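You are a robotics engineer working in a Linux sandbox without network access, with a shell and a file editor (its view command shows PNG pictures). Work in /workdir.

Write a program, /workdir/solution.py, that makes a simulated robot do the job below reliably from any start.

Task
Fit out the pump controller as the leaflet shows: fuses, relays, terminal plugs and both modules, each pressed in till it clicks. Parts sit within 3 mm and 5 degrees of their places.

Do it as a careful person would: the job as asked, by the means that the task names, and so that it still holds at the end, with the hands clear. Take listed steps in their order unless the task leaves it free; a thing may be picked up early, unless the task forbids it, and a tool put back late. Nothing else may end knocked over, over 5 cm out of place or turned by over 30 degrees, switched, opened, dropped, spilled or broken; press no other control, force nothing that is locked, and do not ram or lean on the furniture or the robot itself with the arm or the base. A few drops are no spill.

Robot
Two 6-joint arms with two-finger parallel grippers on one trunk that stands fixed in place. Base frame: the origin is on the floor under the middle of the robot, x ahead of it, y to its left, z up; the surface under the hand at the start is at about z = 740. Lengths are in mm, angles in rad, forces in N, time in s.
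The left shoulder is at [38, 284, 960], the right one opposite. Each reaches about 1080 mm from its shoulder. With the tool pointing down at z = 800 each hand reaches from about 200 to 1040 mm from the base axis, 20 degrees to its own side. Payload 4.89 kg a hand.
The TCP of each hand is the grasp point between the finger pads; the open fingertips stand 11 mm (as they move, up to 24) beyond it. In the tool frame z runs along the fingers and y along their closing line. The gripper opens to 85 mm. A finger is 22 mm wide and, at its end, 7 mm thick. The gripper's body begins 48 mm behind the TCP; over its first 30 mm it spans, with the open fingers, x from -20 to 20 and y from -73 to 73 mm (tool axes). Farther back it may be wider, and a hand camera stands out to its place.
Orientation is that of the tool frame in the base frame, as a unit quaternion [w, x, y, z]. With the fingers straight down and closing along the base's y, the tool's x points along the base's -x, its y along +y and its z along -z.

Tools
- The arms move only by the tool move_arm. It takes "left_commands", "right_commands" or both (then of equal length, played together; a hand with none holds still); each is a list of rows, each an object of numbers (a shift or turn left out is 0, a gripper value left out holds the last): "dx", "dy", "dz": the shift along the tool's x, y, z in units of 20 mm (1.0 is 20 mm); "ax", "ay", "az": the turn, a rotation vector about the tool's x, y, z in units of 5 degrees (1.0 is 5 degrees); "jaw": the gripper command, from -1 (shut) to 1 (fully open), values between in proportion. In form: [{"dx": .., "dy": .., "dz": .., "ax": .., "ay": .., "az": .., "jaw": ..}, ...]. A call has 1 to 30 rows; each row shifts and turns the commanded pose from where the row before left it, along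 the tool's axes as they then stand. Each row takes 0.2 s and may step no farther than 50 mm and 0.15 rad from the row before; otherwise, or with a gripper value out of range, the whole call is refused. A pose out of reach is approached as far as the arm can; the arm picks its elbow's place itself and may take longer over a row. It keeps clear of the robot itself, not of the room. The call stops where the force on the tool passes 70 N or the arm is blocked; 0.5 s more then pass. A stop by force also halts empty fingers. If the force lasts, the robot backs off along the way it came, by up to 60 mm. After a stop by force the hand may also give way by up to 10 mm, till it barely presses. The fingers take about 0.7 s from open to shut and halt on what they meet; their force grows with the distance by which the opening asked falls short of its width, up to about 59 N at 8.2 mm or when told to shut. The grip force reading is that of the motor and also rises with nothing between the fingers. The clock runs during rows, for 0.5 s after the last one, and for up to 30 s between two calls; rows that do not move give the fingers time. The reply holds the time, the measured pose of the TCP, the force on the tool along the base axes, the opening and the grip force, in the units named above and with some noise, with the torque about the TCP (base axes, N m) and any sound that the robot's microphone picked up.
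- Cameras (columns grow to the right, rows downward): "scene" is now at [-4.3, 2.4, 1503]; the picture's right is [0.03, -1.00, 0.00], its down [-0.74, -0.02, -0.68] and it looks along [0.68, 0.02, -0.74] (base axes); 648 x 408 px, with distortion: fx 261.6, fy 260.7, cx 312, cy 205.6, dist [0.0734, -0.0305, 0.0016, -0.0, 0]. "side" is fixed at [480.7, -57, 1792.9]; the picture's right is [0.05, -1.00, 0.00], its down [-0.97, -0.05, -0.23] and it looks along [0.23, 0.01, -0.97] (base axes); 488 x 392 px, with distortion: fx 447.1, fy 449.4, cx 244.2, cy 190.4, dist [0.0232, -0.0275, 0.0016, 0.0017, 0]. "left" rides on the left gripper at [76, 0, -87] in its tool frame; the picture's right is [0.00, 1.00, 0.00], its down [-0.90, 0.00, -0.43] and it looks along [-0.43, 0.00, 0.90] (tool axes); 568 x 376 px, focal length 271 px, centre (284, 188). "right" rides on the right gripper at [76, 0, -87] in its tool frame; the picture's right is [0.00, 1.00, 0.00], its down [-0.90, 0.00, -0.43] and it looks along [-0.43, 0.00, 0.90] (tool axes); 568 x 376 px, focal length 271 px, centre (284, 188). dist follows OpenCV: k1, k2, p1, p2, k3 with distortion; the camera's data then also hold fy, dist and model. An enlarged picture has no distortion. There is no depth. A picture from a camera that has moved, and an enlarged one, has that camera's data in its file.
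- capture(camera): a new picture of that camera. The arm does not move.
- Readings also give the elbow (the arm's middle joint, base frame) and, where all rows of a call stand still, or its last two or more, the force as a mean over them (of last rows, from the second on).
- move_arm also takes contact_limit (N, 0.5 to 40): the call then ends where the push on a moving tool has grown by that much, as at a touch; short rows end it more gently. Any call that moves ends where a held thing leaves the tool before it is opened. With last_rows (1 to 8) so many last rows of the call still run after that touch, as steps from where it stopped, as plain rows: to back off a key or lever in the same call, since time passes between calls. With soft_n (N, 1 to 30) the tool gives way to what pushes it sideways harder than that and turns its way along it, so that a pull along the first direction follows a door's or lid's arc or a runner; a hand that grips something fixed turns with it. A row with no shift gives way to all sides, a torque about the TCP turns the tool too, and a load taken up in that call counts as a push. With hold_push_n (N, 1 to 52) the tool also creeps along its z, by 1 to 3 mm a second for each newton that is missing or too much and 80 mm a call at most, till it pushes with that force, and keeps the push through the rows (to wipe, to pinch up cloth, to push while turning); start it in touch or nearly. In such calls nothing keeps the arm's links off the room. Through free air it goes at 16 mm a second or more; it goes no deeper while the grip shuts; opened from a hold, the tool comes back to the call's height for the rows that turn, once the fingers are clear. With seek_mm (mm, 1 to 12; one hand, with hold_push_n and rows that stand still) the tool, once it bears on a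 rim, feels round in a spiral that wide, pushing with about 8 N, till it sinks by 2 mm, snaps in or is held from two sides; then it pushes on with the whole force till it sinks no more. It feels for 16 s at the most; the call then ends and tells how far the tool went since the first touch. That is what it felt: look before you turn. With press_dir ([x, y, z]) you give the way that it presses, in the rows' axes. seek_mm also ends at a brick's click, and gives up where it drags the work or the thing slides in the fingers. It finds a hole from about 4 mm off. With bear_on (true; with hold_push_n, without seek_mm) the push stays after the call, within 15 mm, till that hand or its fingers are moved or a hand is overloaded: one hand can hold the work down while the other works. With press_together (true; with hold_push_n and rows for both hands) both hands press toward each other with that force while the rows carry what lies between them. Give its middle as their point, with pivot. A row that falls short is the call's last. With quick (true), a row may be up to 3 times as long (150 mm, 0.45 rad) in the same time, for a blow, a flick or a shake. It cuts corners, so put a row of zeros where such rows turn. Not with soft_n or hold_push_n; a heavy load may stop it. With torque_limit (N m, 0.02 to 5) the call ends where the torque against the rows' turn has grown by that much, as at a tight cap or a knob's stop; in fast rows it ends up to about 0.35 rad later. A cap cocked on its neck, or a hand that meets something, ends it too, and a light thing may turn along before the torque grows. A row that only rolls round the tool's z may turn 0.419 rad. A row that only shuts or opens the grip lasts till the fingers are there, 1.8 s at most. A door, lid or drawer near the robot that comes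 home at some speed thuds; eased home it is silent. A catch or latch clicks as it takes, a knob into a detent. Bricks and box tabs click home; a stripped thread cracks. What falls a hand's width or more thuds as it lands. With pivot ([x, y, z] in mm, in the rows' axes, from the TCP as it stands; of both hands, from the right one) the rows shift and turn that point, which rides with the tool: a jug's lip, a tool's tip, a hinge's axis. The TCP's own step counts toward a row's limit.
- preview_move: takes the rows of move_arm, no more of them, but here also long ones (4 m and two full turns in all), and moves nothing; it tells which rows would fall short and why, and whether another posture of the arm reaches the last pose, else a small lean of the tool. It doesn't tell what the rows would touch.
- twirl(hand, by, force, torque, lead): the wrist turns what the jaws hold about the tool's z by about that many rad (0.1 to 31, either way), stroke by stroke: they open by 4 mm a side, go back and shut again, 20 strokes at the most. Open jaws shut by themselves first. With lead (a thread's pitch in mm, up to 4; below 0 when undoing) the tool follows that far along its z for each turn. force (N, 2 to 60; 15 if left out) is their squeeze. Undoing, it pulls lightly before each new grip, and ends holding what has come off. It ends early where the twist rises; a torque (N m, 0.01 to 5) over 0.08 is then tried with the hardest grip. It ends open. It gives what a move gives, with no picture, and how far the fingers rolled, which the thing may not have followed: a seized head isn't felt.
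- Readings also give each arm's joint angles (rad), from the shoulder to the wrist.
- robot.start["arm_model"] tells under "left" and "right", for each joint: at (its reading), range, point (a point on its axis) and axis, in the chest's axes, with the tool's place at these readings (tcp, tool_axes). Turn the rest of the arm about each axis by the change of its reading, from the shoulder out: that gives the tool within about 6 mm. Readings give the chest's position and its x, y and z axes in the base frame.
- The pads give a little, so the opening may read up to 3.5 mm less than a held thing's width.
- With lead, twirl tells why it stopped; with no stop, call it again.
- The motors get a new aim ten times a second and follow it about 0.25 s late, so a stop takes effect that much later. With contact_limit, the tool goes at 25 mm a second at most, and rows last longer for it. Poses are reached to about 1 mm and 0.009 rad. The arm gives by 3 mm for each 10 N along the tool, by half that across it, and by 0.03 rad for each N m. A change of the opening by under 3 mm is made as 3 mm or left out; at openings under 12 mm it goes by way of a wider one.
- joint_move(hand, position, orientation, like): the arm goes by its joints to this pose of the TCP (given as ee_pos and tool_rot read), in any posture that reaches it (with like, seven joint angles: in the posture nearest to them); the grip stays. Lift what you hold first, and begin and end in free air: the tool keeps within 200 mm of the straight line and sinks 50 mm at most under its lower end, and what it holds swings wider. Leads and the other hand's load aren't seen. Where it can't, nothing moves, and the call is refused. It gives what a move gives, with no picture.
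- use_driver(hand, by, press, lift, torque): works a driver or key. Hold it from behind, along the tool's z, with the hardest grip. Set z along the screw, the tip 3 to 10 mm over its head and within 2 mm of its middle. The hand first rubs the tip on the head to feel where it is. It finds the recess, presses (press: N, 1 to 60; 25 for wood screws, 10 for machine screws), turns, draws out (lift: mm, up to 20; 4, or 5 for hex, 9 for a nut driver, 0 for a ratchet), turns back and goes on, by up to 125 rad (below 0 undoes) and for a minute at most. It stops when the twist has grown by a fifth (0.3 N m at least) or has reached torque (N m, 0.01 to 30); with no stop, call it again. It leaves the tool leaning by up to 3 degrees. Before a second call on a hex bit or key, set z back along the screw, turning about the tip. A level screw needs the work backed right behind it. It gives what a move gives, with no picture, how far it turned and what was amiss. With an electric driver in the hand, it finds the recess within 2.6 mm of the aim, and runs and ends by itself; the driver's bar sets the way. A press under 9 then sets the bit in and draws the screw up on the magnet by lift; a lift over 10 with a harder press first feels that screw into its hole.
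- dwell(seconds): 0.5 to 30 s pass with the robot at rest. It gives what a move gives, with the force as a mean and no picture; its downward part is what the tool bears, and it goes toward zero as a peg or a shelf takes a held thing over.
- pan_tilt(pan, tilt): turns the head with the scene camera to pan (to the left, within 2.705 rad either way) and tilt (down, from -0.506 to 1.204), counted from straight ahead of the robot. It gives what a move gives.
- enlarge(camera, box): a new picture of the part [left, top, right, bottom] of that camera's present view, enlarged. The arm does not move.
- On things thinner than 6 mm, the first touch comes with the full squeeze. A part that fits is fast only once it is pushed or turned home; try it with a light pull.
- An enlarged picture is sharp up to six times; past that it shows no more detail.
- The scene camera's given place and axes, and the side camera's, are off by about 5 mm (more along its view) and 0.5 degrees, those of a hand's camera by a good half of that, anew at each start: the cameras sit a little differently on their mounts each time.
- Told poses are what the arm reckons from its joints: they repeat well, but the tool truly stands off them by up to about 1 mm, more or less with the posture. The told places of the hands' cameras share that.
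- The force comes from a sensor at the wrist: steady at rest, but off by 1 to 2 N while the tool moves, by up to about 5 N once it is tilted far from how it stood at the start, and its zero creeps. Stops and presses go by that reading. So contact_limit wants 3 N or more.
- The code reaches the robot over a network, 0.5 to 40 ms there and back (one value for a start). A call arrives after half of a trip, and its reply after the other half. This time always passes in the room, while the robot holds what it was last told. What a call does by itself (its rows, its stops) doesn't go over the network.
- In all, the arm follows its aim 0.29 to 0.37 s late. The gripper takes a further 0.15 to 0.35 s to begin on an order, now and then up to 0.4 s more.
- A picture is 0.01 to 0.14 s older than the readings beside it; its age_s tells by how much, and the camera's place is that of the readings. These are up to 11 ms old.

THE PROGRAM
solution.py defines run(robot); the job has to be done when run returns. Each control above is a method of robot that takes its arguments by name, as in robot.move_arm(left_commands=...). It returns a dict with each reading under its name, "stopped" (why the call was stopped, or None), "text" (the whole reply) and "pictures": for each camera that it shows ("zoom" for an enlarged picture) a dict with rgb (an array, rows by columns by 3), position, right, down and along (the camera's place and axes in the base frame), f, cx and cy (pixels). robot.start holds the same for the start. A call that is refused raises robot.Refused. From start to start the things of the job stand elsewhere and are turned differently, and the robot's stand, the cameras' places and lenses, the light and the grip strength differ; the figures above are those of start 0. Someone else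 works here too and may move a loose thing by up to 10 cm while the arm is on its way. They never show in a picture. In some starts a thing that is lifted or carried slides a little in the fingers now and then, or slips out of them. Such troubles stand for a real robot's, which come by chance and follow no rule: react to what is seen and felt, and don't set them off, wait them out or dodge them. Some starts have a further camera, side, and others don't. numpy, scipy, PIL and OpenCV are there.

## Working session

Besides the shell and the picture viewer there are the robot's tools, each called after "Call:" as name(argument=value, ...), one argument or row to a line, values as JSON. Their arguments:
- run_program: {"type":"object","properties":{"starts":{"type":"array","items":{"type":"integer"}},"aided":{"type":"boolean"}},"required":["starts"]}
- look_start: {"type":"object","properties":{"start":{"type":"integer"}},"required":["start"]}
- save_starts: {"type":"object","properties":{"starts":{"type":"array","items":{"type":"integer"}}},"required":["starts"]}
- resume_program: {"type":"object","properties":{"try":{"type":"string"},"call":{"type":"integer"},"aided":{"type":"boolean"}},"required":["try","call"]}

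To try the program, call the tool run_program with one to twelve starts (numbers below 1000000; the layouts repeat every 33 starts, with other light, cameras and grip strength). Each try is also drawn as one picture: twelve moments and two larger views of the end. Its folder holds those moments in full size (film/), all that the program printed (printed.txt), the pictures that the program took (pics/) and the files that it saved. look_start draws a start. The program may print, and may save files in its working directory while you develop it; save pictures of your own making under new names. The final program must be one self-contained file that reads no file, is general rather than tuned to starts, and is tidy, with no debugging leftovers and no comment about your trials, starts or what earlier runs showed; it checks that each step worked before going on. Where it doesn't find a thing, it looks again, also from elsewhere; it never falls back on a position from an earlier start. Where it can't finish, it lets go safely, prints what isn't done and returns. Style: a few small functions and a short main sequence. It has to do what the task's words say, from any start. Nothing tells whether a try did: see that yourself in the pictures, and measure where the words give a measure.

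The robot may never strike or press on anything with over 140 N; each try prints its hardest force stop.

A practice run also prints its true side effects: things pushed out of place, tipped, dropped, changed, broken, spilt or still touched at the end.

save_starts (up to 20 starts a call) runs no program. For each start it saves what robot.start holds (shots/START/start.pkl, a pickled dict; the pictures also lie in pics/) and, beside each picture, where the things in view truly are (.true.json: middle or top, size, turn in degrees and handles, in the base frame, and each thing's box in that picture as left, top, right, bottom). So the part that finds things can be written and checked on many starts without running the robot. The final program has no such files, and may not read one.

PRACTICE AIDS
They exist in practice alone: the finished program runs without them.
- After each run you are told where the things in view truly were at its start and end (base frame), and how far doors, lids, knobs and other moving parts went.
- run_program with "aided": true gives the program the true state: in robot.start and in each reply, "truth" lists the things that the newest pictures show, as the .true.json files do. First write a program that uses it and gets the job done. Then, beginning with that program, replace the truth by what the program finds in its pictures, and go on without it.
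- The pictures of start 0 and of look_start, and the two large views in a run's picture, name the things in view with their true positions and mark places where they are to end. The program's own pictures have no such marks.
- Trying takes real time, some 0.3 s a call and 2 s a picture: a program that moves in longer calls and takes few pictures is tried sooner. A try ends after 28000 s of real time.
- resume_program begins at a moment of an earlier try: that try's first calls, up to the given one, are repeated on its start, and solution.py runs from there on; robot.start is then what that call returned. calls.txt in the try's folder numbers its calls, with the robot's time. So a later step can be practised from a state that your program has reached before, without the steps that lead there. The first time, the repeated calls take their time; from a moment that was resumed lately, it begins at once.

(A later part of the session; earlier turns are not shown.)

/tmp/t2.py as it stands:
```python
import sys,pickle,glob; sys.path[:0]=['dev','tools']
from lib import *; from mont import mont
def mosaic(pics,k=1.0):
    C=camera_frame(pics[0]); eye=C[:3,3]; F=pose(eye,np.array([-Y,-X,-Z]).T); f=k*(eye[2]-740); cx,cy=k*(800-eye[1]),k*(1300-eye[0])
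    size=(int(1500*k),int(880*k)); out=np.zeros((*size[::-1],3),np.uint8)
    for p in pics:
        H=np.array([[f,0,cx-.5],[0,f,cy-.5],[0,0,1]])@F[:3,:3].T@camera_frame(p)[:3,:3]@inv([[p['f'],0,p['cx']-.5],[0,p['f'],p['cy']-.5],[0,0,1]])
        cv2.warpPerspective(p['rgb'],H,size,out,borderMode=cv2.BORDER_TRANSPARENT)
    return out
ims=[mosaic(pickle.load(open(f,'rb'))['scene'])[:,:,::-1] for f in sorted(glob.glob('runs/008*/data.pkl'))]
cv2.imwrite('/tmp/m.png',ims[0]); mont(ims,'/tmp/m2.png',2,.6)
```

View /tmp/m.png

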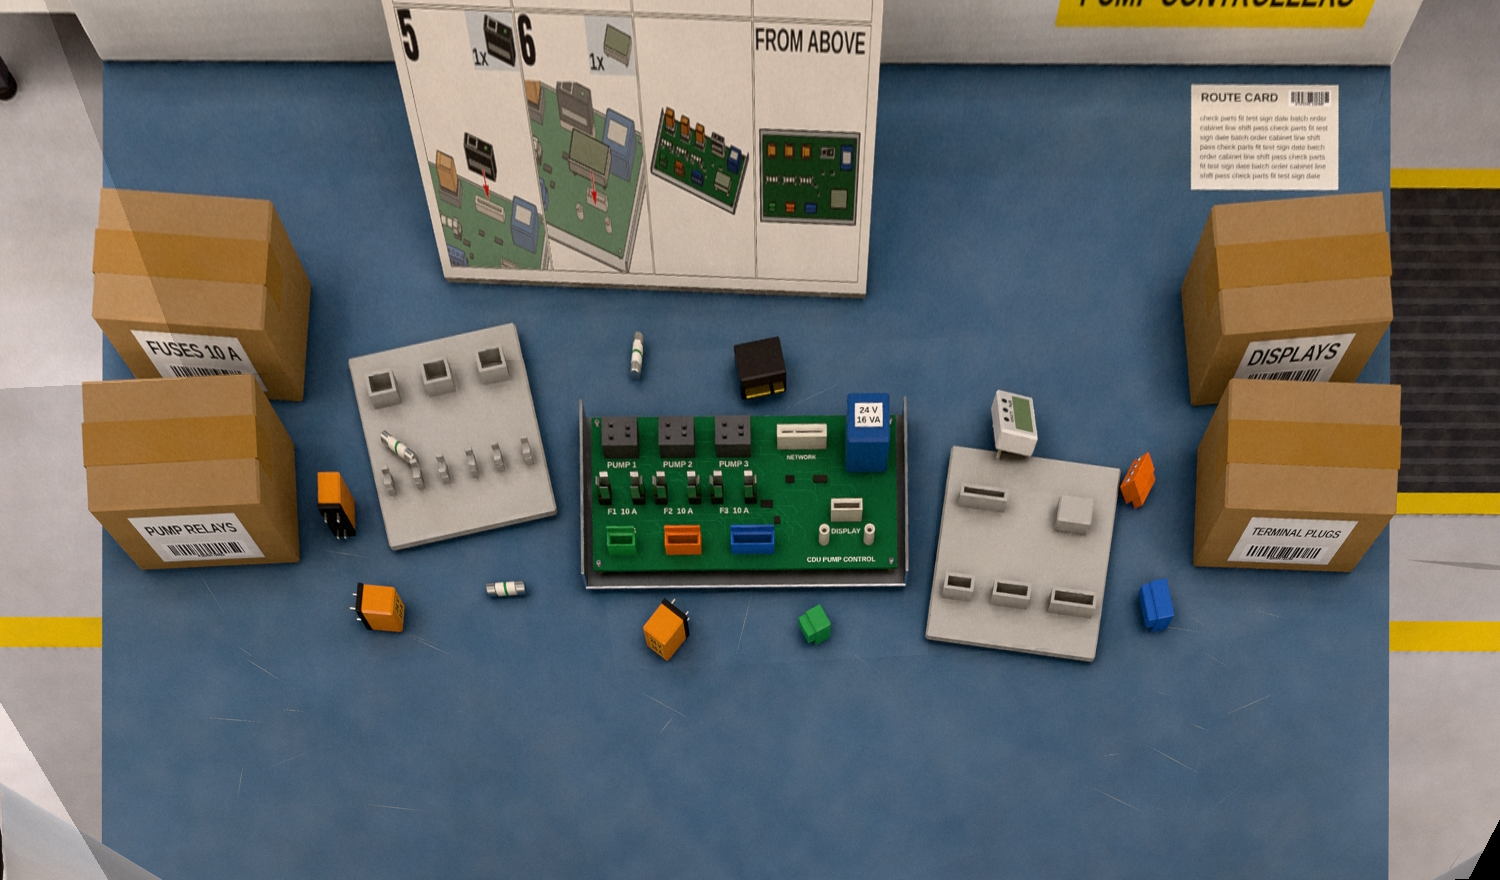

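View /tmp/m2.png

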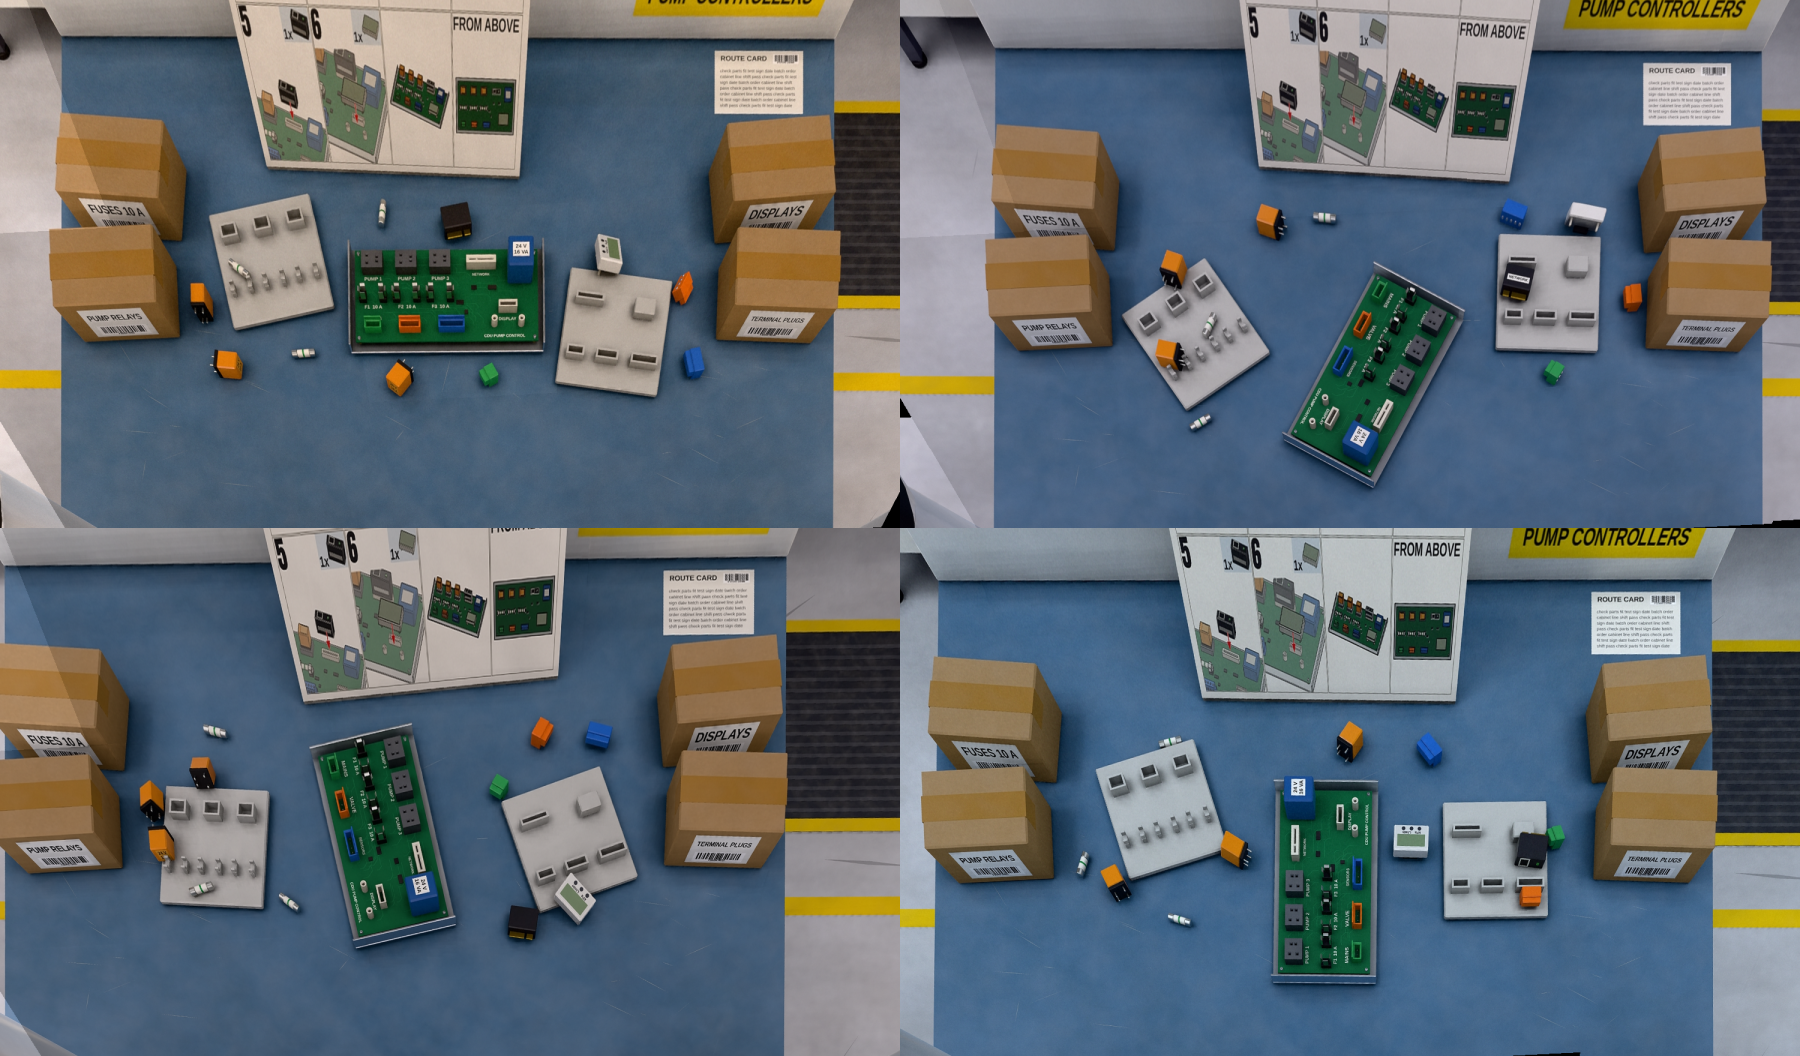

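Call:
run_program(
  starts=[4,6,7,8,9,10,11,12,21,22,30,32],
  aided=true,
)

```text
start 4: the program ran to its end; ended at 134 s after 110 calls; force stops 0; side effects: none; picture: runs/009_start4/film.png
truly, at the start (base frame, mm): pump controller middle [708.0, -52.0, 762.0], turned 176.0 degrees; pump relay middle [633.0, 285.0, 751.0], turned -89.0 degrees; pump fuse middle [920.0, 401.0, 745.0], turned -73.0 degrees; pump relay middle [898.0, 151.0, 751.0], turned 14.0 degrees; pump fuse middle [903.0, 75.0, 745.0], turned -117.0 degrees; pump relay middle [823.0, 362.0, 761.0], turned 119.0 degrees; pump fuse middle [710.0, 137.0, 745.0], turned 36.0 degrees; terminal plug middle [649.0, -256.0, 748.0], turned 13.0 degrees; terminal plug middle [675.0, -297.0, 749.0], turned -165.0 degrees; terminal plug middle [712.0, -219.0, 758.0], turned -90.0 degrees; network module middle [938.0, -204.0, 749.0], turned 146.0 degrees; display module middle [885.0, -328.0, 760.0], turned 40.0 degrees; parts board middle [800.0, -285.0, 751.0], turned -90.0 degrees; parts board middle [753.0, 272.0, 751.0], turned -84.0 degrees; stock carton middle [780.0, -530.0, 770.0], turned -92.0 degrees; stock carton middle [780.0, 530.0, 770.0], turned -87.0 degrees
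truly, at the end (base frame, mm): pump controller middle [708.0, -52.0, 762.0], turned 176.0 degrees; pump relay middle [633.0, 285.0, 751.0], turned -89.0 degrees; pump fuse middle [852.0, 322.0, 745.0], turned -80.0 degrees; pump relay middle [898.0, 151.0, 751.0], turned 14.0 degrees; pump fuse middle [903.0, 75.0, 745.0], turned -117.0 degrees; pump relay middle [823.0, 362.0, 761.0], turned 119.0 degrees; pump fuse middle [710.0, 137.0, 745.0], turned 36.0 degrees; terminal plug middle [649.0, -256.0, 748.0], turned 13.0 degrees; terminal plug middle [675.0, -297.0, 749.0], turned -165.0 degrees; terminal plug middle [712.0, -219.0, 758.0], turned -90.0 degrees; network module middle [938.0, -204.0, 749.0], turned 146.0 degrees; display module middle [885.0, -328.0, 760.0], turned 40.0 degrees; stock carton middle [780.0, 530.0, 770.0], turned -87.0 degrees; stock carton middle [780.0, -530.0, 770.0], turned -92.0 degrees
tiles 16 19.61976408958435
done 43 129.4241111278534

start 6: the program ran to its end; ended at 136 s after 113 calls; force stops 0; side effects: none; picture: runs/009_start6/film.png
truly, at the start (base frame, mm): pump controller middle [840.0, 50.0, 762.0], turned -90.0 degrees; pump relay middle [716.0, 422.0, 751.0], turned -106.0 degrees; pump fuse middle [726.0, 169.0, 745.0], turned 47.0 degrees; pump relay middle [989.0, 92.0, 751.0], turned -131.0 degrees; pump fuse middle [773.0, 254.0, 745.0], turned -12.0 degrees; pump relay middle [972.0, 260.0, 751.0], turned 152.0 degrees; pump fuse middle [900.0, 267.0, 752.0], turned 74.0 degrees; terminal plug middle [964.0, -274.0, 748.0], turned 164.0 degrees; terminal plug middle [767.0, -207.0, 758.0], turned -99.0 degrees; terminal plug middle [937.0, -346.0, 748.0], turned -130.0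 degrees; network module middle [661.0, -320.0, 755.0], turned -162.0 degrees; display module middle [652.0, -232.0, 759.0], turned -109.0 degrees; parts board middle [868.0, 359.0, 751.0], turned -91.0 degrees; parts board middle [776.0, -266.0, 751.0], turned -90.0 degrees
truly, at the end (base frame, mm): pump controller middle [840.0, 50.0, 762.0], turned -90.0 degrees; pump relay middle [716.0, 422.0, 751.0], turned -106.0 degrees; pump fuse middle [726.0, 169.0, 745.0], turned 47.0 degrees; pump relay middle [989.0, 92.0, 751.0], turned -131.0 degrees; pump fuse middle [773.0, 254.0, 745.0], turned -12.0 degrees; pump relay middle [972.0, 260.0, 751.0], turned 152.0 degrees; pump fuse middle [900.0, 267.0, 752.0], turned 74.0 degrees; terminal plug middle [964.0, -274.0, 748.0], turned 164.0 degrees; terminal plug middle [767.0, -207.0, 758.0], turned -99.0 degrees; terminal plug middle [937.0, -346.0, 748.0], turned -130.0 degrees; network module middle [661.0, -320.0, 755.0], turned -162.0 degrees; display module middle [652.0, -232.0, 759.0], turned -109.0 degrees
tiles 21 19.309043645858765
done 43 130.90889072418213

start 7: the program ran to its end; ended at 131 s after 113 calls; force stops 0; side effects: none; picture: runs/009_start7/film.png
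truly, at the start (base frame, mm): pump controller middle [790.0, 0.0, 762.0], turned -90.0 degrees; pump relay middle [683.0, 392.0, 751.0], turned 29.0 degrees; pump fuse middle [802.0, 404.0, 745.0], turned 172.0 degrees; pump relay middle [933.0, 385.0, 751.0], turned -150.0 degrees; pump fuse middle [658.0, 169.0, 745.0], turned 79.0 degrees; pump relay middle [935.0, 217.0, 751.0], turned 40.0 degrees; pump fuse middle [686.0, 241.0, 745.0], turned 69.0 degrees; terminal plug middle [670.0, -90.0, 748.0], turned -85.0 degrees; terminal plug middle [942.0, -163.0, 748.0], turned -37.0 degrees; terminal plug middle [633.0, -237.0, 748.0], turned -126.0 degrees; network module middle [909.0, -63.0, 749.0], turned -122.0 degrees; display module middle [740.0, -397.0, 755.0], turned 146.0 degrees; parts board middle [800.0, 285.0, 751.0], turned -90.0 degrees; stock carton middle [780.0, 530.0, 770.0], turned -87.0 degrees; parts board middle [752.0, -307.0, 751.0], turned -89.0 degrees
truly, at the end (base frame, mm): pump controller middle [790.0, 0.0, 762.0], turned -90.0 degrees; pump relay middle [683.0, 392.0, 751.0], turned 29.0 degrees; pump fuse middle [802.0, 404.0, 745.0], turned 172.0 degrees; pump relay middle [933.0, 385.0, 751.0], turned -150.0 degrees; pump fuse middle [658.0, 169.0, 745.0], turned 79.0 degrees; pump relay middle [935.0, 217.0, 751.0], turned 40.0 degrees; pump fuse middle [686.0, 241.0, 745.0], turned 69.0 degrees; terminal plug middle [670.0, -90.0, 748.0], turned -85.0 degrees; terminal plug middle [942.0, -163.0, 748.0], turned -37.0 degrees; terminal plug middle [633.0, -237.0, 748.0], turned -126.0 degrees; network module middle [909.0, -63.0, 749.0], turned -122.0 degrees; display module middle [740.0, -397.0, 755.0], turned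 146.0 degrees; stock carton middle [780.0, -530.0, 770.0], turned -92.0 degrees; stock carton middle [780.0, 530.0, 770.0], turned -87.0 degrees
tiles 21 18.508737325668335
done 43 124.4552013874054

start 8: the program ran to its end; ended at 143 s after 109 calls; force stops 0; side effects: none; picture: runs/009_start8/film.png
truly, at the start (base frame, mm): pump controller middle [700.0, -24.0, 762.0], turned -172.0 degrees; pump relay middle [923.0, 332.0, 751.0], turned -8.0 degrees; pump fuse middle [801.0, 194.0, 755.0], turned 115.0 degrees; pump relay middle [747.0, 353.0, 751.0], turned 7.0 degrees; pump fuse middle [865.0, 137.0, 745.0], turned 14.0 degrees; pump relay middle [705.0, 244.0, 761.0], turned 12.0 degrees; pump fuse middle [790.0, 363.0, 745.0], turned 95.0 degrees; terminal plug middle [915.0, -384.0, 748.0], turned -11.0 degrees; terminal plug middle [895.0, -426.0, 748.0], turned -146.0 degrees; terminal plug middle [776.0, -371.0, 758.0], turned -142.0 degrees; network module middle [671.0, -380.0, 755.0], turned -57.0 degrees; display module middle [882.0, -317.0, 755.0], turned -135.0 degrees; stock carton middle [780.0, 480.0, 770.0], turned -87.0 degrees; parts board middle [800.0, 235.0, 751.0], turned -90.0 degrees; parts board middle [783.0, -346.0, 751.0], turned -77.0 degrees; stock carton middle [950.0, 470.0, 770.0], turned -94.0 degrees
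truly, at the end (base frame, mm): pump controller middle [700.0, -24.0, 762.0], turned -172.0 degrees; pump relay middle [923.0, 332.0, 751.0], turned -8.0 degrees; pump fuse middle [801.0, 194.0, 755.0], turned 115.0 degrees; pump relay middle [747.0, 353.0, 751.0], turned 7.0 degrees; pump fuse middle [865.0, 137.0, 745.0], turned 14.0 degrees; pump relay middle [705.0, 244.0, 761.0], turned 12.0 degrees; pump fuse middle [790.0, 363.0, 745.0], turned 95.0 degrees; terminal plug middle [915.0, -384.0, 748.0], turned -11.0 degrees; terminal plug middle [895.0, -426.0, 748.0], turned -146.0 degrees; terminal plug middle [776.0, -371.0, 758.0], turned -142.0 degrees; network module middle [671.0, -380.0, 755.0], turned -57.0 degrees; display module middle [882.0, -317.0, 755.0], turned -135.0 degrees; stock carton middle [780.0, -580.0, 770.0], turned -92.0 degrees; stock carton middle [780.0, 480.0, 770.0], turned -87.0 degrees
tiles 15 17.490600109100342
done 43 133.27611446380615

start 9: the program ran to its end; ended at 133 s after 113 calls; force stops 0; side effects: none; picture: runs/009_start9/film.png
truly, at the start (base frame, mm): pump controller middle [749.0, -28.0, 762.0], turned -7.0 degrees; pump relay middle [854.0, 407.0, 755.0], turned 4.0 degrees; pump fuse middle [941.0, 244.0, 745.0], turned -30.0 degrees; pump relay middle [820.0, 168.0, 751.0], turned 28.0 degrees; pump fuse middle [689.0, 398.0, 745.0], turned 13.0 degrees; pump relay middle [678.0, 236.0, 751.0], turned -83.0 degrees; pump fuse middle [680.0, 186.0, 745.0], turned -21.0 degrees; terminal plug middle [743.0, -194.0, 758.0], turned 131.0 degrees; terminal plug middle [944.0, -186.0, 752.0], turned 128.0 degrees; terminal plug middle [741.0, -400.0, 748.0], turned 104.0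 degrees; network module middle [971.0, -252.0, 749.0], turned -33.0 degrees; display module middle [803.0, -381.0, 751.0], turned -87.0 degrees; parts board middle [820.0, -265.0, 751.0], turned -103.0 degrees; stock carton middle [780.0, -530.0, 770.0], turned -92.0 degrees; parts board middle [831.0, 299.0, 751.0], turned -99.0 degrees; stock carton middle [950.0, -520.0, 770.0], turned -85.0 degrees
truly, at the end (base frame, mm): pump controller middle [749.0, -28.0, 762.0], turned -7.0 degrees; pump relay middle [854.0, 407.0, 755.0], turned 4.0 degrees; pump fuse middle [941.0, 244.0, 745.0], turned -30.0 degrees; pump relay middle [820.0, 168.0, 751.0], turned 28.0 degrees; pump fuse middle [689.0, 398.0, 745.0], turned 13.0 degrees; pump relay middle [678.0, 236.0, 751.0], turned -83.0 degrees; pump fuse middle [680.0, 186.0, 745.0], turned -21.0 degrees; terminal plug middle [743.0, -194.0, 758.0], turned 131.0 degrees; terminal plug middle [944.0, -186.0, 752.0], turned 128.0 degrees; terminal plug middle [741.0, -400.0, 748.0], turned 104.0 degrees; network module middle [971.0, -252.0, 749.0], turned -33.0 degrees; display module middle [803.0, -381.0, 751.0], turned -87.0 degrees; stock carton middle [780.0, 530.0, 770.0], turned -87.0 degrees; stock carton middle [780.0, -530.0, 770.0], turned -92.0 degrees
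tiles 20 19.846710443496704
done 43 130.3905110359192

start 10: the program ran to its end; ended at 132 s after 112 calls; force stops 0; side effects: none; picture: runs/009_start10/film.png
truly, at the start (base frame, mm): pump controller middle [791.0, 4.0, 762.0], turned -96.0 degrees; pump relay middle [865.0, 391.0, 751.0], turned 89.0 degrees; pump fuse middle [817.0, 395.0, 745.0], turned 97.0 degrees; pump relay middle [661.0, 302.0, 751.0], turned -60.0 degrees; pump fuse middle [659.0, 209.0, 745.0], turned 82.0 degrees; pump relay middle [723.0, 350.0, 761.0], turned 9.0 degrees; pump fuse middle [739.0, 397.0, 745.0], turned -88.0 degrees; terminal plug middle [656.0, -84.0, 748.0], turned 27.0 degrees; terminal plug middle [949.0, -182.0, 748.0], turned -18.0 degrees; terminal plug middle [692.0, -396.0, 748.0], turned 160.0 degrees; network module middle [932.0, -278.0, 749.0], turned -83.0 degrees; display module middle [901.0, -396.0, 751.0], turned -168.0 degrees; parts board middle [804.0, -275.0, 751.0], turned -96.0 degrees; parts board middle [800.0, 285.0, 751.0], turned -90.0 degrees; stock carton middle [780.0, 530.0, 770.0], turned -87.0 degrees; stock carton middle [780.0, -530.0, 770.0], turned -92.0 degrees
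truly, at the end (base frame, mm): pump controller middle [791.0, 4.0, 762.0], turned -96.0 degrees; pump relay middle [865.0, 391.0, 751.0], turned 89.0 degrees; pump fuse middle [817.0, 395.0, 745.0], turned 97.0 degrees; pump relay middle [629.0, 257.0, 751.0], turned -63.0 degrees; pump fuse middle [659.0, 209.0, 745.0], turned 82.0 degrees; pump relay middle [723.0, 350.0, 761.0], turned 9.0 degrees; pump fuse middle [739.0, 397.0, 745.0], turned -88.0 degrees; terminal plug middle [656.0, -84.0, 748.0], turned 27.0 degrees; terminal plug middle [949.0, -182.0, 748.0], turned -18.0 degrees; terminal plug middle [692.0, -396.0, 748.0], turned 160.0 degrees; network module middle [932.0, -278.0, 749.0], turned -83.0 degrees; display module middle [901.0, -396.0, 751.0], turned -168.0 degrees; stock carton middle [780.0, 530.0, 770.0], turned -87.0 degrees; stock carton middle [780.0, -530.0, 770.0], turned -92.0 degrees
tiles 20 17.73560380935669
done 43 121.48933744430542

start 11: the program ran to its end; ended at 135 s after 109 calls; force stops 0; side effects: none; picture: runs/009_start11/film.png
truly, at the start (base frame, mm): pump controller middle [796.0, -41.0, 762.0], turned -88.0 degrees; pump relay middle [704.0, 360.0, 751.0], turned -160.0 degrees; pump fuse middle [932.0, 54.0, 745.0], turned 169.0 degrees; pump relay middle [658.0, -28.0, 751.0], turned 45.0 degrees; pump fuse middle [652.0, 35.0, 745.0], turned 144.0 degrees; pump relay middle [721.0, 292.0, 761.0], turned 135.0 degrees; pump fuse middle [670.0, 246.0, 745.0], turned -75.0 degrees; terminal plug middle [707.0, -437.0, 748.0], turned 90.0 degrees; terminal plug middle [943.0, -222.0, 748.0], turned -168.0 degrees; terminal plug middle [929.0, -411.0, 748.0], turned -127.0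 degrees; network module middle [832.0, -304.0, 753.0], turned -79.0 degrees; display module middle [658.0, -120.0, 751.0], turned 92.0 degrees; parts board middle [713.0, -311.0, 751.0], turned -87.0 degrees; parts board middle [800.0, 235.0, 751.0], turned -90.0 degrees
truly, at the end (base frame, mm): pump controller middle [796.0, -41.0, 762.0], turned -88.0 degrees; pump relay middle [704.0, 360.0, 751.0], turned -160.0 degrees; pump fuse middle [932.0, 54.0, 745.0], turned 169.0 degrees; pump relay middle [658.0, -28.0, 751.0], turned 45.0 degrees; pump fuse middle [652.0, 35.0, 745.0], turned 144.0 degrees; pump relay middle [721.0, 292.0, 761.0], turned 135.0 degrees; pump fuse middle [670.0, 246.0, 745.0], turned -75.0 degrees; terminal plug middle [707.0, -437.0, 748.0], turned 90.0 degrees; terminal plug middle [943.0, -222.0, 748.0], turned -168.0 degrees; terminal plug middle [929.0, -411.0, 748.0], turned -127.0 degrees; network module middle [832.0, -304.0, 753.0], turned -79.0 degrees; display module middle [658.0, -120.0, 751.0], turned 92.0 degrees; stock carton middle [780.0, -580.0, 770.0], turned -92.0 degrees; stock carton middle [780.0, 480.0, 770.0], turned -87.0 degrees
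tiles 16 17.745290994644165
done 43 125.32581377029419

start 12: the program ran to its end; ended at 144 s after 110 calls; force stops 0; side effects: none; picture: runs/009_start12/film.png
truly, at the start (base frame, mm): pump controller middle [641.0, 55.0, 762.0], turned -10.0 degrees; pump relay middle [929.0, 336.0, 761.0], turned -45.0 degrees; pump fuse middle [811.0, 255.0, 755.0], turned -79.0 degrees; pump relay middle [656.0, 364.0, 751.0], turned 125.0 degrees; pump fuse middle [773.0, 493.0, 745.0], turned -172.0 degrees; pump relay middle [764.0, 375.0, 761.0], turned -70.0 degrees; pump fuse middle [928.0, 479.0, 745.0], turned 33.0 degrees; terminal plug middle [940.0, 30.0, 748.0], turned 172.0 degrees; terminal plug middle [923.0, 88.0, 748.0], turned -28.0 degrees; terminal plug middle [693.0, -296.0, 748.0], turned -83.0 degrees; network module middle [908.0, -24.0, 749.0], turned 133.0 degrees; display module middle [652.0, -179.0, 751.0], turned 98.0 degrees; parts board middle [778.0, -202.0, 751.0], turned -103.0 degrees; stock carton middle [780.0, 630.0, 770.0], turned -87.0 degrees; stock carton middle [780.0, -430.0, 770.0], turned -92.0 degrees; parts board middle [834.0, 329.0, 751.0], turned -94.0 degrees
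truly, at the end (base frame, mm): pump controller middle [641.0, 55.0, 762.0], turned -10.0 degrees; pump relay middle [929.0, 336.0, 761.0], turned -45.0 degrees; pump fuse middle [811.0, 255.0, 755.0], turned -79.0 degrees; pump relay middle [656.0, 364.0, 751.0], turned 125.0 degrees; pump fuse middle [773.0, 493.0, 745.0], turned -172.0 degrees; pump relay middle [764.0, 375.0, 761.0], turned -70.0 degrees; pump fuse middle [928.0, 479.0, 745.0], turned 33.0 degrees; terminal plug middle [940.0, 30.0, 748.0], turned 172.0 degrees; terminal plug middle [923.0, 88.0, 748.0], turned -28.0 degrees; terminal plug middle [693.0, -296.0, 748.0], turned -83.0 degrees; network module middle [908.0, -24.0, 749.0], turned 133.0 degrees; display module middle [652.0, -179.0, 751.0], turned 98.0 degrees; stock carton middle [780.0, 630.0, 770.0], turned -87.0 degrees
tiles 16 16.919498443603516
done 43 131.64900493621826

start 21: the program ran to its end; ended at 136 s after 113 calls; force stops 0; side effects: none; picture: runs/009_start21/film.png
truly, at the start (base frame, mm): pump controller middle [669.0, 112.0, 762.0], turned 178.0 degrees; pump relay middle [879.0, 134.0, 751.0], turned -132.0 degrees; pump fuse middle [891.0, 247.0, 745.0], turned 73.0 degrees; pump relay middle [707.0, 511.0, 751.0], turned -3.0 degrees; pump fuse middle [780.0, 270.0, 745.0], turned 23.0 degrees; pump relay middle [872.0, 181.0, 751.0], turned -173.0 degrees; pump fuse middle [768.0, 325.0, 755.0], turned -91.0 degrees; terminal plug middle [614.0, -117.0, 758.0], turned 139.0 degrees; terminal plug middle [939.0, -95.0, 748.0], turned -41.0 degrees; terminal plug middle [887.0, -304.0, 748.0], turned -159.0 degrees; network module middle [795.0, -271.0, 754.0], turned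 -8.0 degrees; display module middle [749.0, -190.0, 762.0], turned -169.0 degrees; parts board middle [777.0, 384.0, 751.0], turned -91.0 degrees; parts board middle [688.0, -198.0, 751.0], turned -100.0 degrees; stock carton middle [712.0, 620.0, 770.0], turned -83.0 degrees
truly, at the end (base frame, mm): pump controller middle [669.0, 112.0, 762.0], turned 178.0 degrees; pump relay middle [879.0, 134.0, 751.0], turned -132.0 degrees; pump fuse middle [891.0, 247.0, 745.0], turned 73.0 degrees; pump relay middle [707.0, 511.0, 751.0], turned -3.0 degrees; pump fuse middle [780.0, 270.0, 745.0], turned 23.0 degrees; pump relay middle [872.0, 181.0, 751.0], turned -173.0 degrees; pump fuse middle [768.0, 325.0, 755.0], turned -91.0 degrees; terminal plug middle [614.0, -117.0, 758.0], turned 139.0 degrees; terminal plug middle [939.0, -95.0, 748.0], turned -41.0 degrees; terminal plug middle [887.0, -304.0, 748.0], turned -159.0 degrees; network module middle [795.0, -271.0, 754.0], turned -8.0 degrees; display module middle [749.0, -190.0, 762.0], turned -169.0 degrees; stock carton middle [712.0, 620.0, 770.0], turned -83.0 degrees; stock carton middle [777.0, -442.0, 770.0], turned -95.0 degrees
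tiles 20 20.669608116149902
done 43 134.65016913414001

start 22: the program ran to its end; ended at 131 s after 108 calls; force stops 0; side effects: none; picture: runs/009_start22/film.png
truly, at the start (base frame, mm): pump controller middle [790.0, 150.0, 762.0], turned -90.0 degrees; pump relay middle [707.0, 557.0, 751.0], turned 96.0 degrees; pump fuse middle [864.0, 375.0, 755.0], turned 83.0 degrees; pump relay middle [915.0, 206.0, 751.0], turned 142.0 degrees; pump fuse middle [652.0, 436.0, 745.0], turned 29.0 degrees; pump relay middle [792.0, 394.0, 761.0], turned -114.0 degrees; pump fuse middle [652.0, 233.0, 745.0], turned -19.0 degrees; terminal plug middle [830.0, -26.0, 751.0], turned 2.0 degrees; terminal plug middle [660.0, -171.0, 748.0], turned 89.0 degrees; terminal plug middle [824.0, -219.0, 758.0], turned 18.0 degrees; network module middle [693.0, -251.0, 749.0], turned -157.0 degrees; display module middle [697.0, -71.0, 757.0], turned -71.0 degrees; parts board middle [817.0, -138.0, 751.0], turned -90.0 degrees; stock carton middle [780.0, -380.0, 770.0], turned -92.0 degrees; parts board middle [863.0, 449.0, 751.0], turned -92.0 degrees
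truly, at the end (base frame, mm): pump controller middle [790.0, 150.0, 762.0], turned -90.0 degrees; pump relay middle [707.0, 557.0, 751.0], turned 96.0 degrees; pump fuse middle [864.0, 375.0, 755.0], turned 83.0 degrees; pump relay middle [915.0, 206.0, 751.0], turned 142.0 degrees; pump fuse middle [652.0, 436.0, 745.0], turned 29.0 degrees; pump relay middle [792.0, 394.0, 761.0], turned -114.0 degrees; pump fuse middle [652.0, 233.0, 745.0], turned -19.0 degrees; terminal plug middle [830.0, -26.0, 751.0], turned 2.0 degrees; terminal plug middle [660.0, -171.0, 748.0], turned 89.0 degrees; terminal plug middle [824.0, -219.0, 758.0], turned 18.0 degrees; network module middle [693.0, -251.0, 749.0], turned -157.0 degrees; display module middle [697.0, -71.0, 757.0], turned -71.0 degrees; stock carton middle [780.0, 680.0, 770.0], turned -87.0 degrees
tiles 16 15.587090015411377
done 43 126.41043782234192

start 30: the program ran to its end; ended at 132 s after 114 calls; force stops 0; side effects: none; picture: runs/009_start30/film.png
truly, at the start (base frame, mm): pump controller middle [695.0, -58.0, 762.0], turned -13.0 degrees; pump relay middle [931.0, 225.0, 751.0], turned 114.0 degrees; pump fuse middle [776.0, 134.0, 745.0], turned 153.0 degrees; pump relay middle [652.0, 300.0, 751.0], turned 108.0 degrees; pump fuse middle [883.0, 222.0, 755.0], turned 69.0 degrees; pump relay middle [756.0, 398.0, 751.0], turned 1.0 degrees; pump fuse middle [669.0, 183.0, 745.0], turned -2.0 degrees; terminal plug middle [866.0, -318.0, 758.0], turned -78.0 degrees; terminal plug middle [868.0, -389.0, 748.0], turned -129.0 degrees; terminal plug middle [936.0, -164.0, 748.0], turned 87.0 degrees; network module middle [854.0, -257.0, 761.0], turned 95.0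 degrees; display module middle [675.0, -378.0, 759.0], turned -175.0 degrees; parts board middle [796.0, -293.0, 751.0], turned -81.0 degrees; parts board middle [800.0, 285.0, 751.0], turned -90.0 degrees; stock carton middle [780.0, 530.0, 770.0], turned -87.0 degrees; stock carton middle [780.0, -530.0, 770.0], turned -92.0 degrees
truly, at the end (base frame, mm): pump controller middle [695.0, -58.0, 762.0], turned -13.0 degrees; pump relay middle [931.0, 225.0, 751.0], turned 114.0 degrees; pump fuse middle [776.0, 134.0, 745.0], turned 153.0 degrees; pump relay middle [652.0, 300.0, 751.0], turned 108.0 degrees; pump fuse middle [883.0, 222.0, 755.0], turned 69.0 degrees; pump relay middle [756.0, 398.0, 751.0], turned 1.0 degrees; pump fuse middle [669.0, 183.0, 745.0], turned -2.0 degrees; terminal plug middle [866.0, -318.0, 758.0], turned -78.0 degrees; terminal plug middle [868.0, -389.0, 748.0], turned -129.0 degrees; terminal plug middle [936.0, -164.0, 748.0], turned 87.0 degrees; network module middle [854.0, -257.0, 761.0], turned 95.0 degrees; display module middle [675.0, -378.0, 759.0], turned -175.0 degrees; stock carton middle [780.0, -530.0, 770.0], turned -92.0 degrees; stock carton middle [780.0, 530.0, 770.0], turned -87.0 degrees
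tiles 20 18.78545355796814
done 43 128.32245016098022

start 32: the program ran to its end; ended at 132 s after 108 calls; force stops 0; side effects: none; picture: runs/009_start32/film.png
truly, at the start (base frame, mm): pump controller middle [790.0, 100.0, 762.0], turned -90.0 degrees; pump relay middle [704.0, 512.0, 751.0], turned 9.0 degrees; pump fuse middle [828.0, 501.0, 745.0], turned -150.0 degrees; pump relay middle [658.0, 442.0, 751.0], turned 23.0 degrees; pump fuse middle [671.0, 160.0, 745.0], turned -52.0 degrees; pump relay middle [892.0, 486.0, 757.0], turned 154.0 degrees; pump fuse middle [932.0, 400.0, 745.0], turned 144.0 degrees; terminal plug middle [654.0, -118.0, 748.0], turned -10.0 degrees; terminal plug middle [687.0, -144.0, 749.0], turned 87.0 degrees; terminal plug middle [726.0, -312.0, 748.0], turned 78.0 degrees; network module middle [924.0, -41.0, 749.0], turned 55.0 degrees; display module middle [914.0, -133.0, 753.0], turned 41.0 degrees; parts board middle [800.0, 385.0, 751.0], turned -90.0 degrees; stock carton middle [780.0, 630.0, 770.0], turned -87.0 degrees; parts board middle [800.0, -185.0, 751.0], turned -90.0 degrees
truly, at the end (base frame, mm): pump controller middle [790.0, 100.0, 762.0], turned -90.0 degrees; pump relay middle [704.0, 512.0, 751.0], turned 9.0 degrees; pump fuse middle [828.0, 501.0, 745.0], turned -150.0 degrees; pump relay middle [658.0, 442.0, 751.0], turned 23.0 degrees; pump fuse middle [671.0, 160.0, 745.0], turned -52.0 degrees; pump relay middle [892.0, 486.0, 757.0], turned 154.0 degrees; pump fuse middle [932.0, 400.0, 745.0], turned 144.0 degrees; terminal plug middle [654.0, -118.0, 748.0], turned -10.0 degrees; terminal plug middle [687.0, -144.0, 749.0], turned 87.0 degrees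; terminal plug middle [726.0, -312.0, 748.0], turned 78.0 degrees; network module middle [924.0, -41.0, 749.0], turned 55.0 degrees; display module middle [914.0, -133.0, 753.0], turned 41.0 degrees; stock carton middle [780.0, 630.0, 770.0], turned -87.0 degrees
tiles 16 17.13441252708435
done 43 125.09876132011414
```

```bash
cd /workdir; sed -i "s#runs/008\*#runs/009*#; s#mont(ims,'/tmp/m2.png',2,.6)#mont([i[150:780] for i in ims],'/tmp/m2.png',3,.44)#" /tmp/t2.py; python3 /tmp/t2.py
```

```text
(no output)
```

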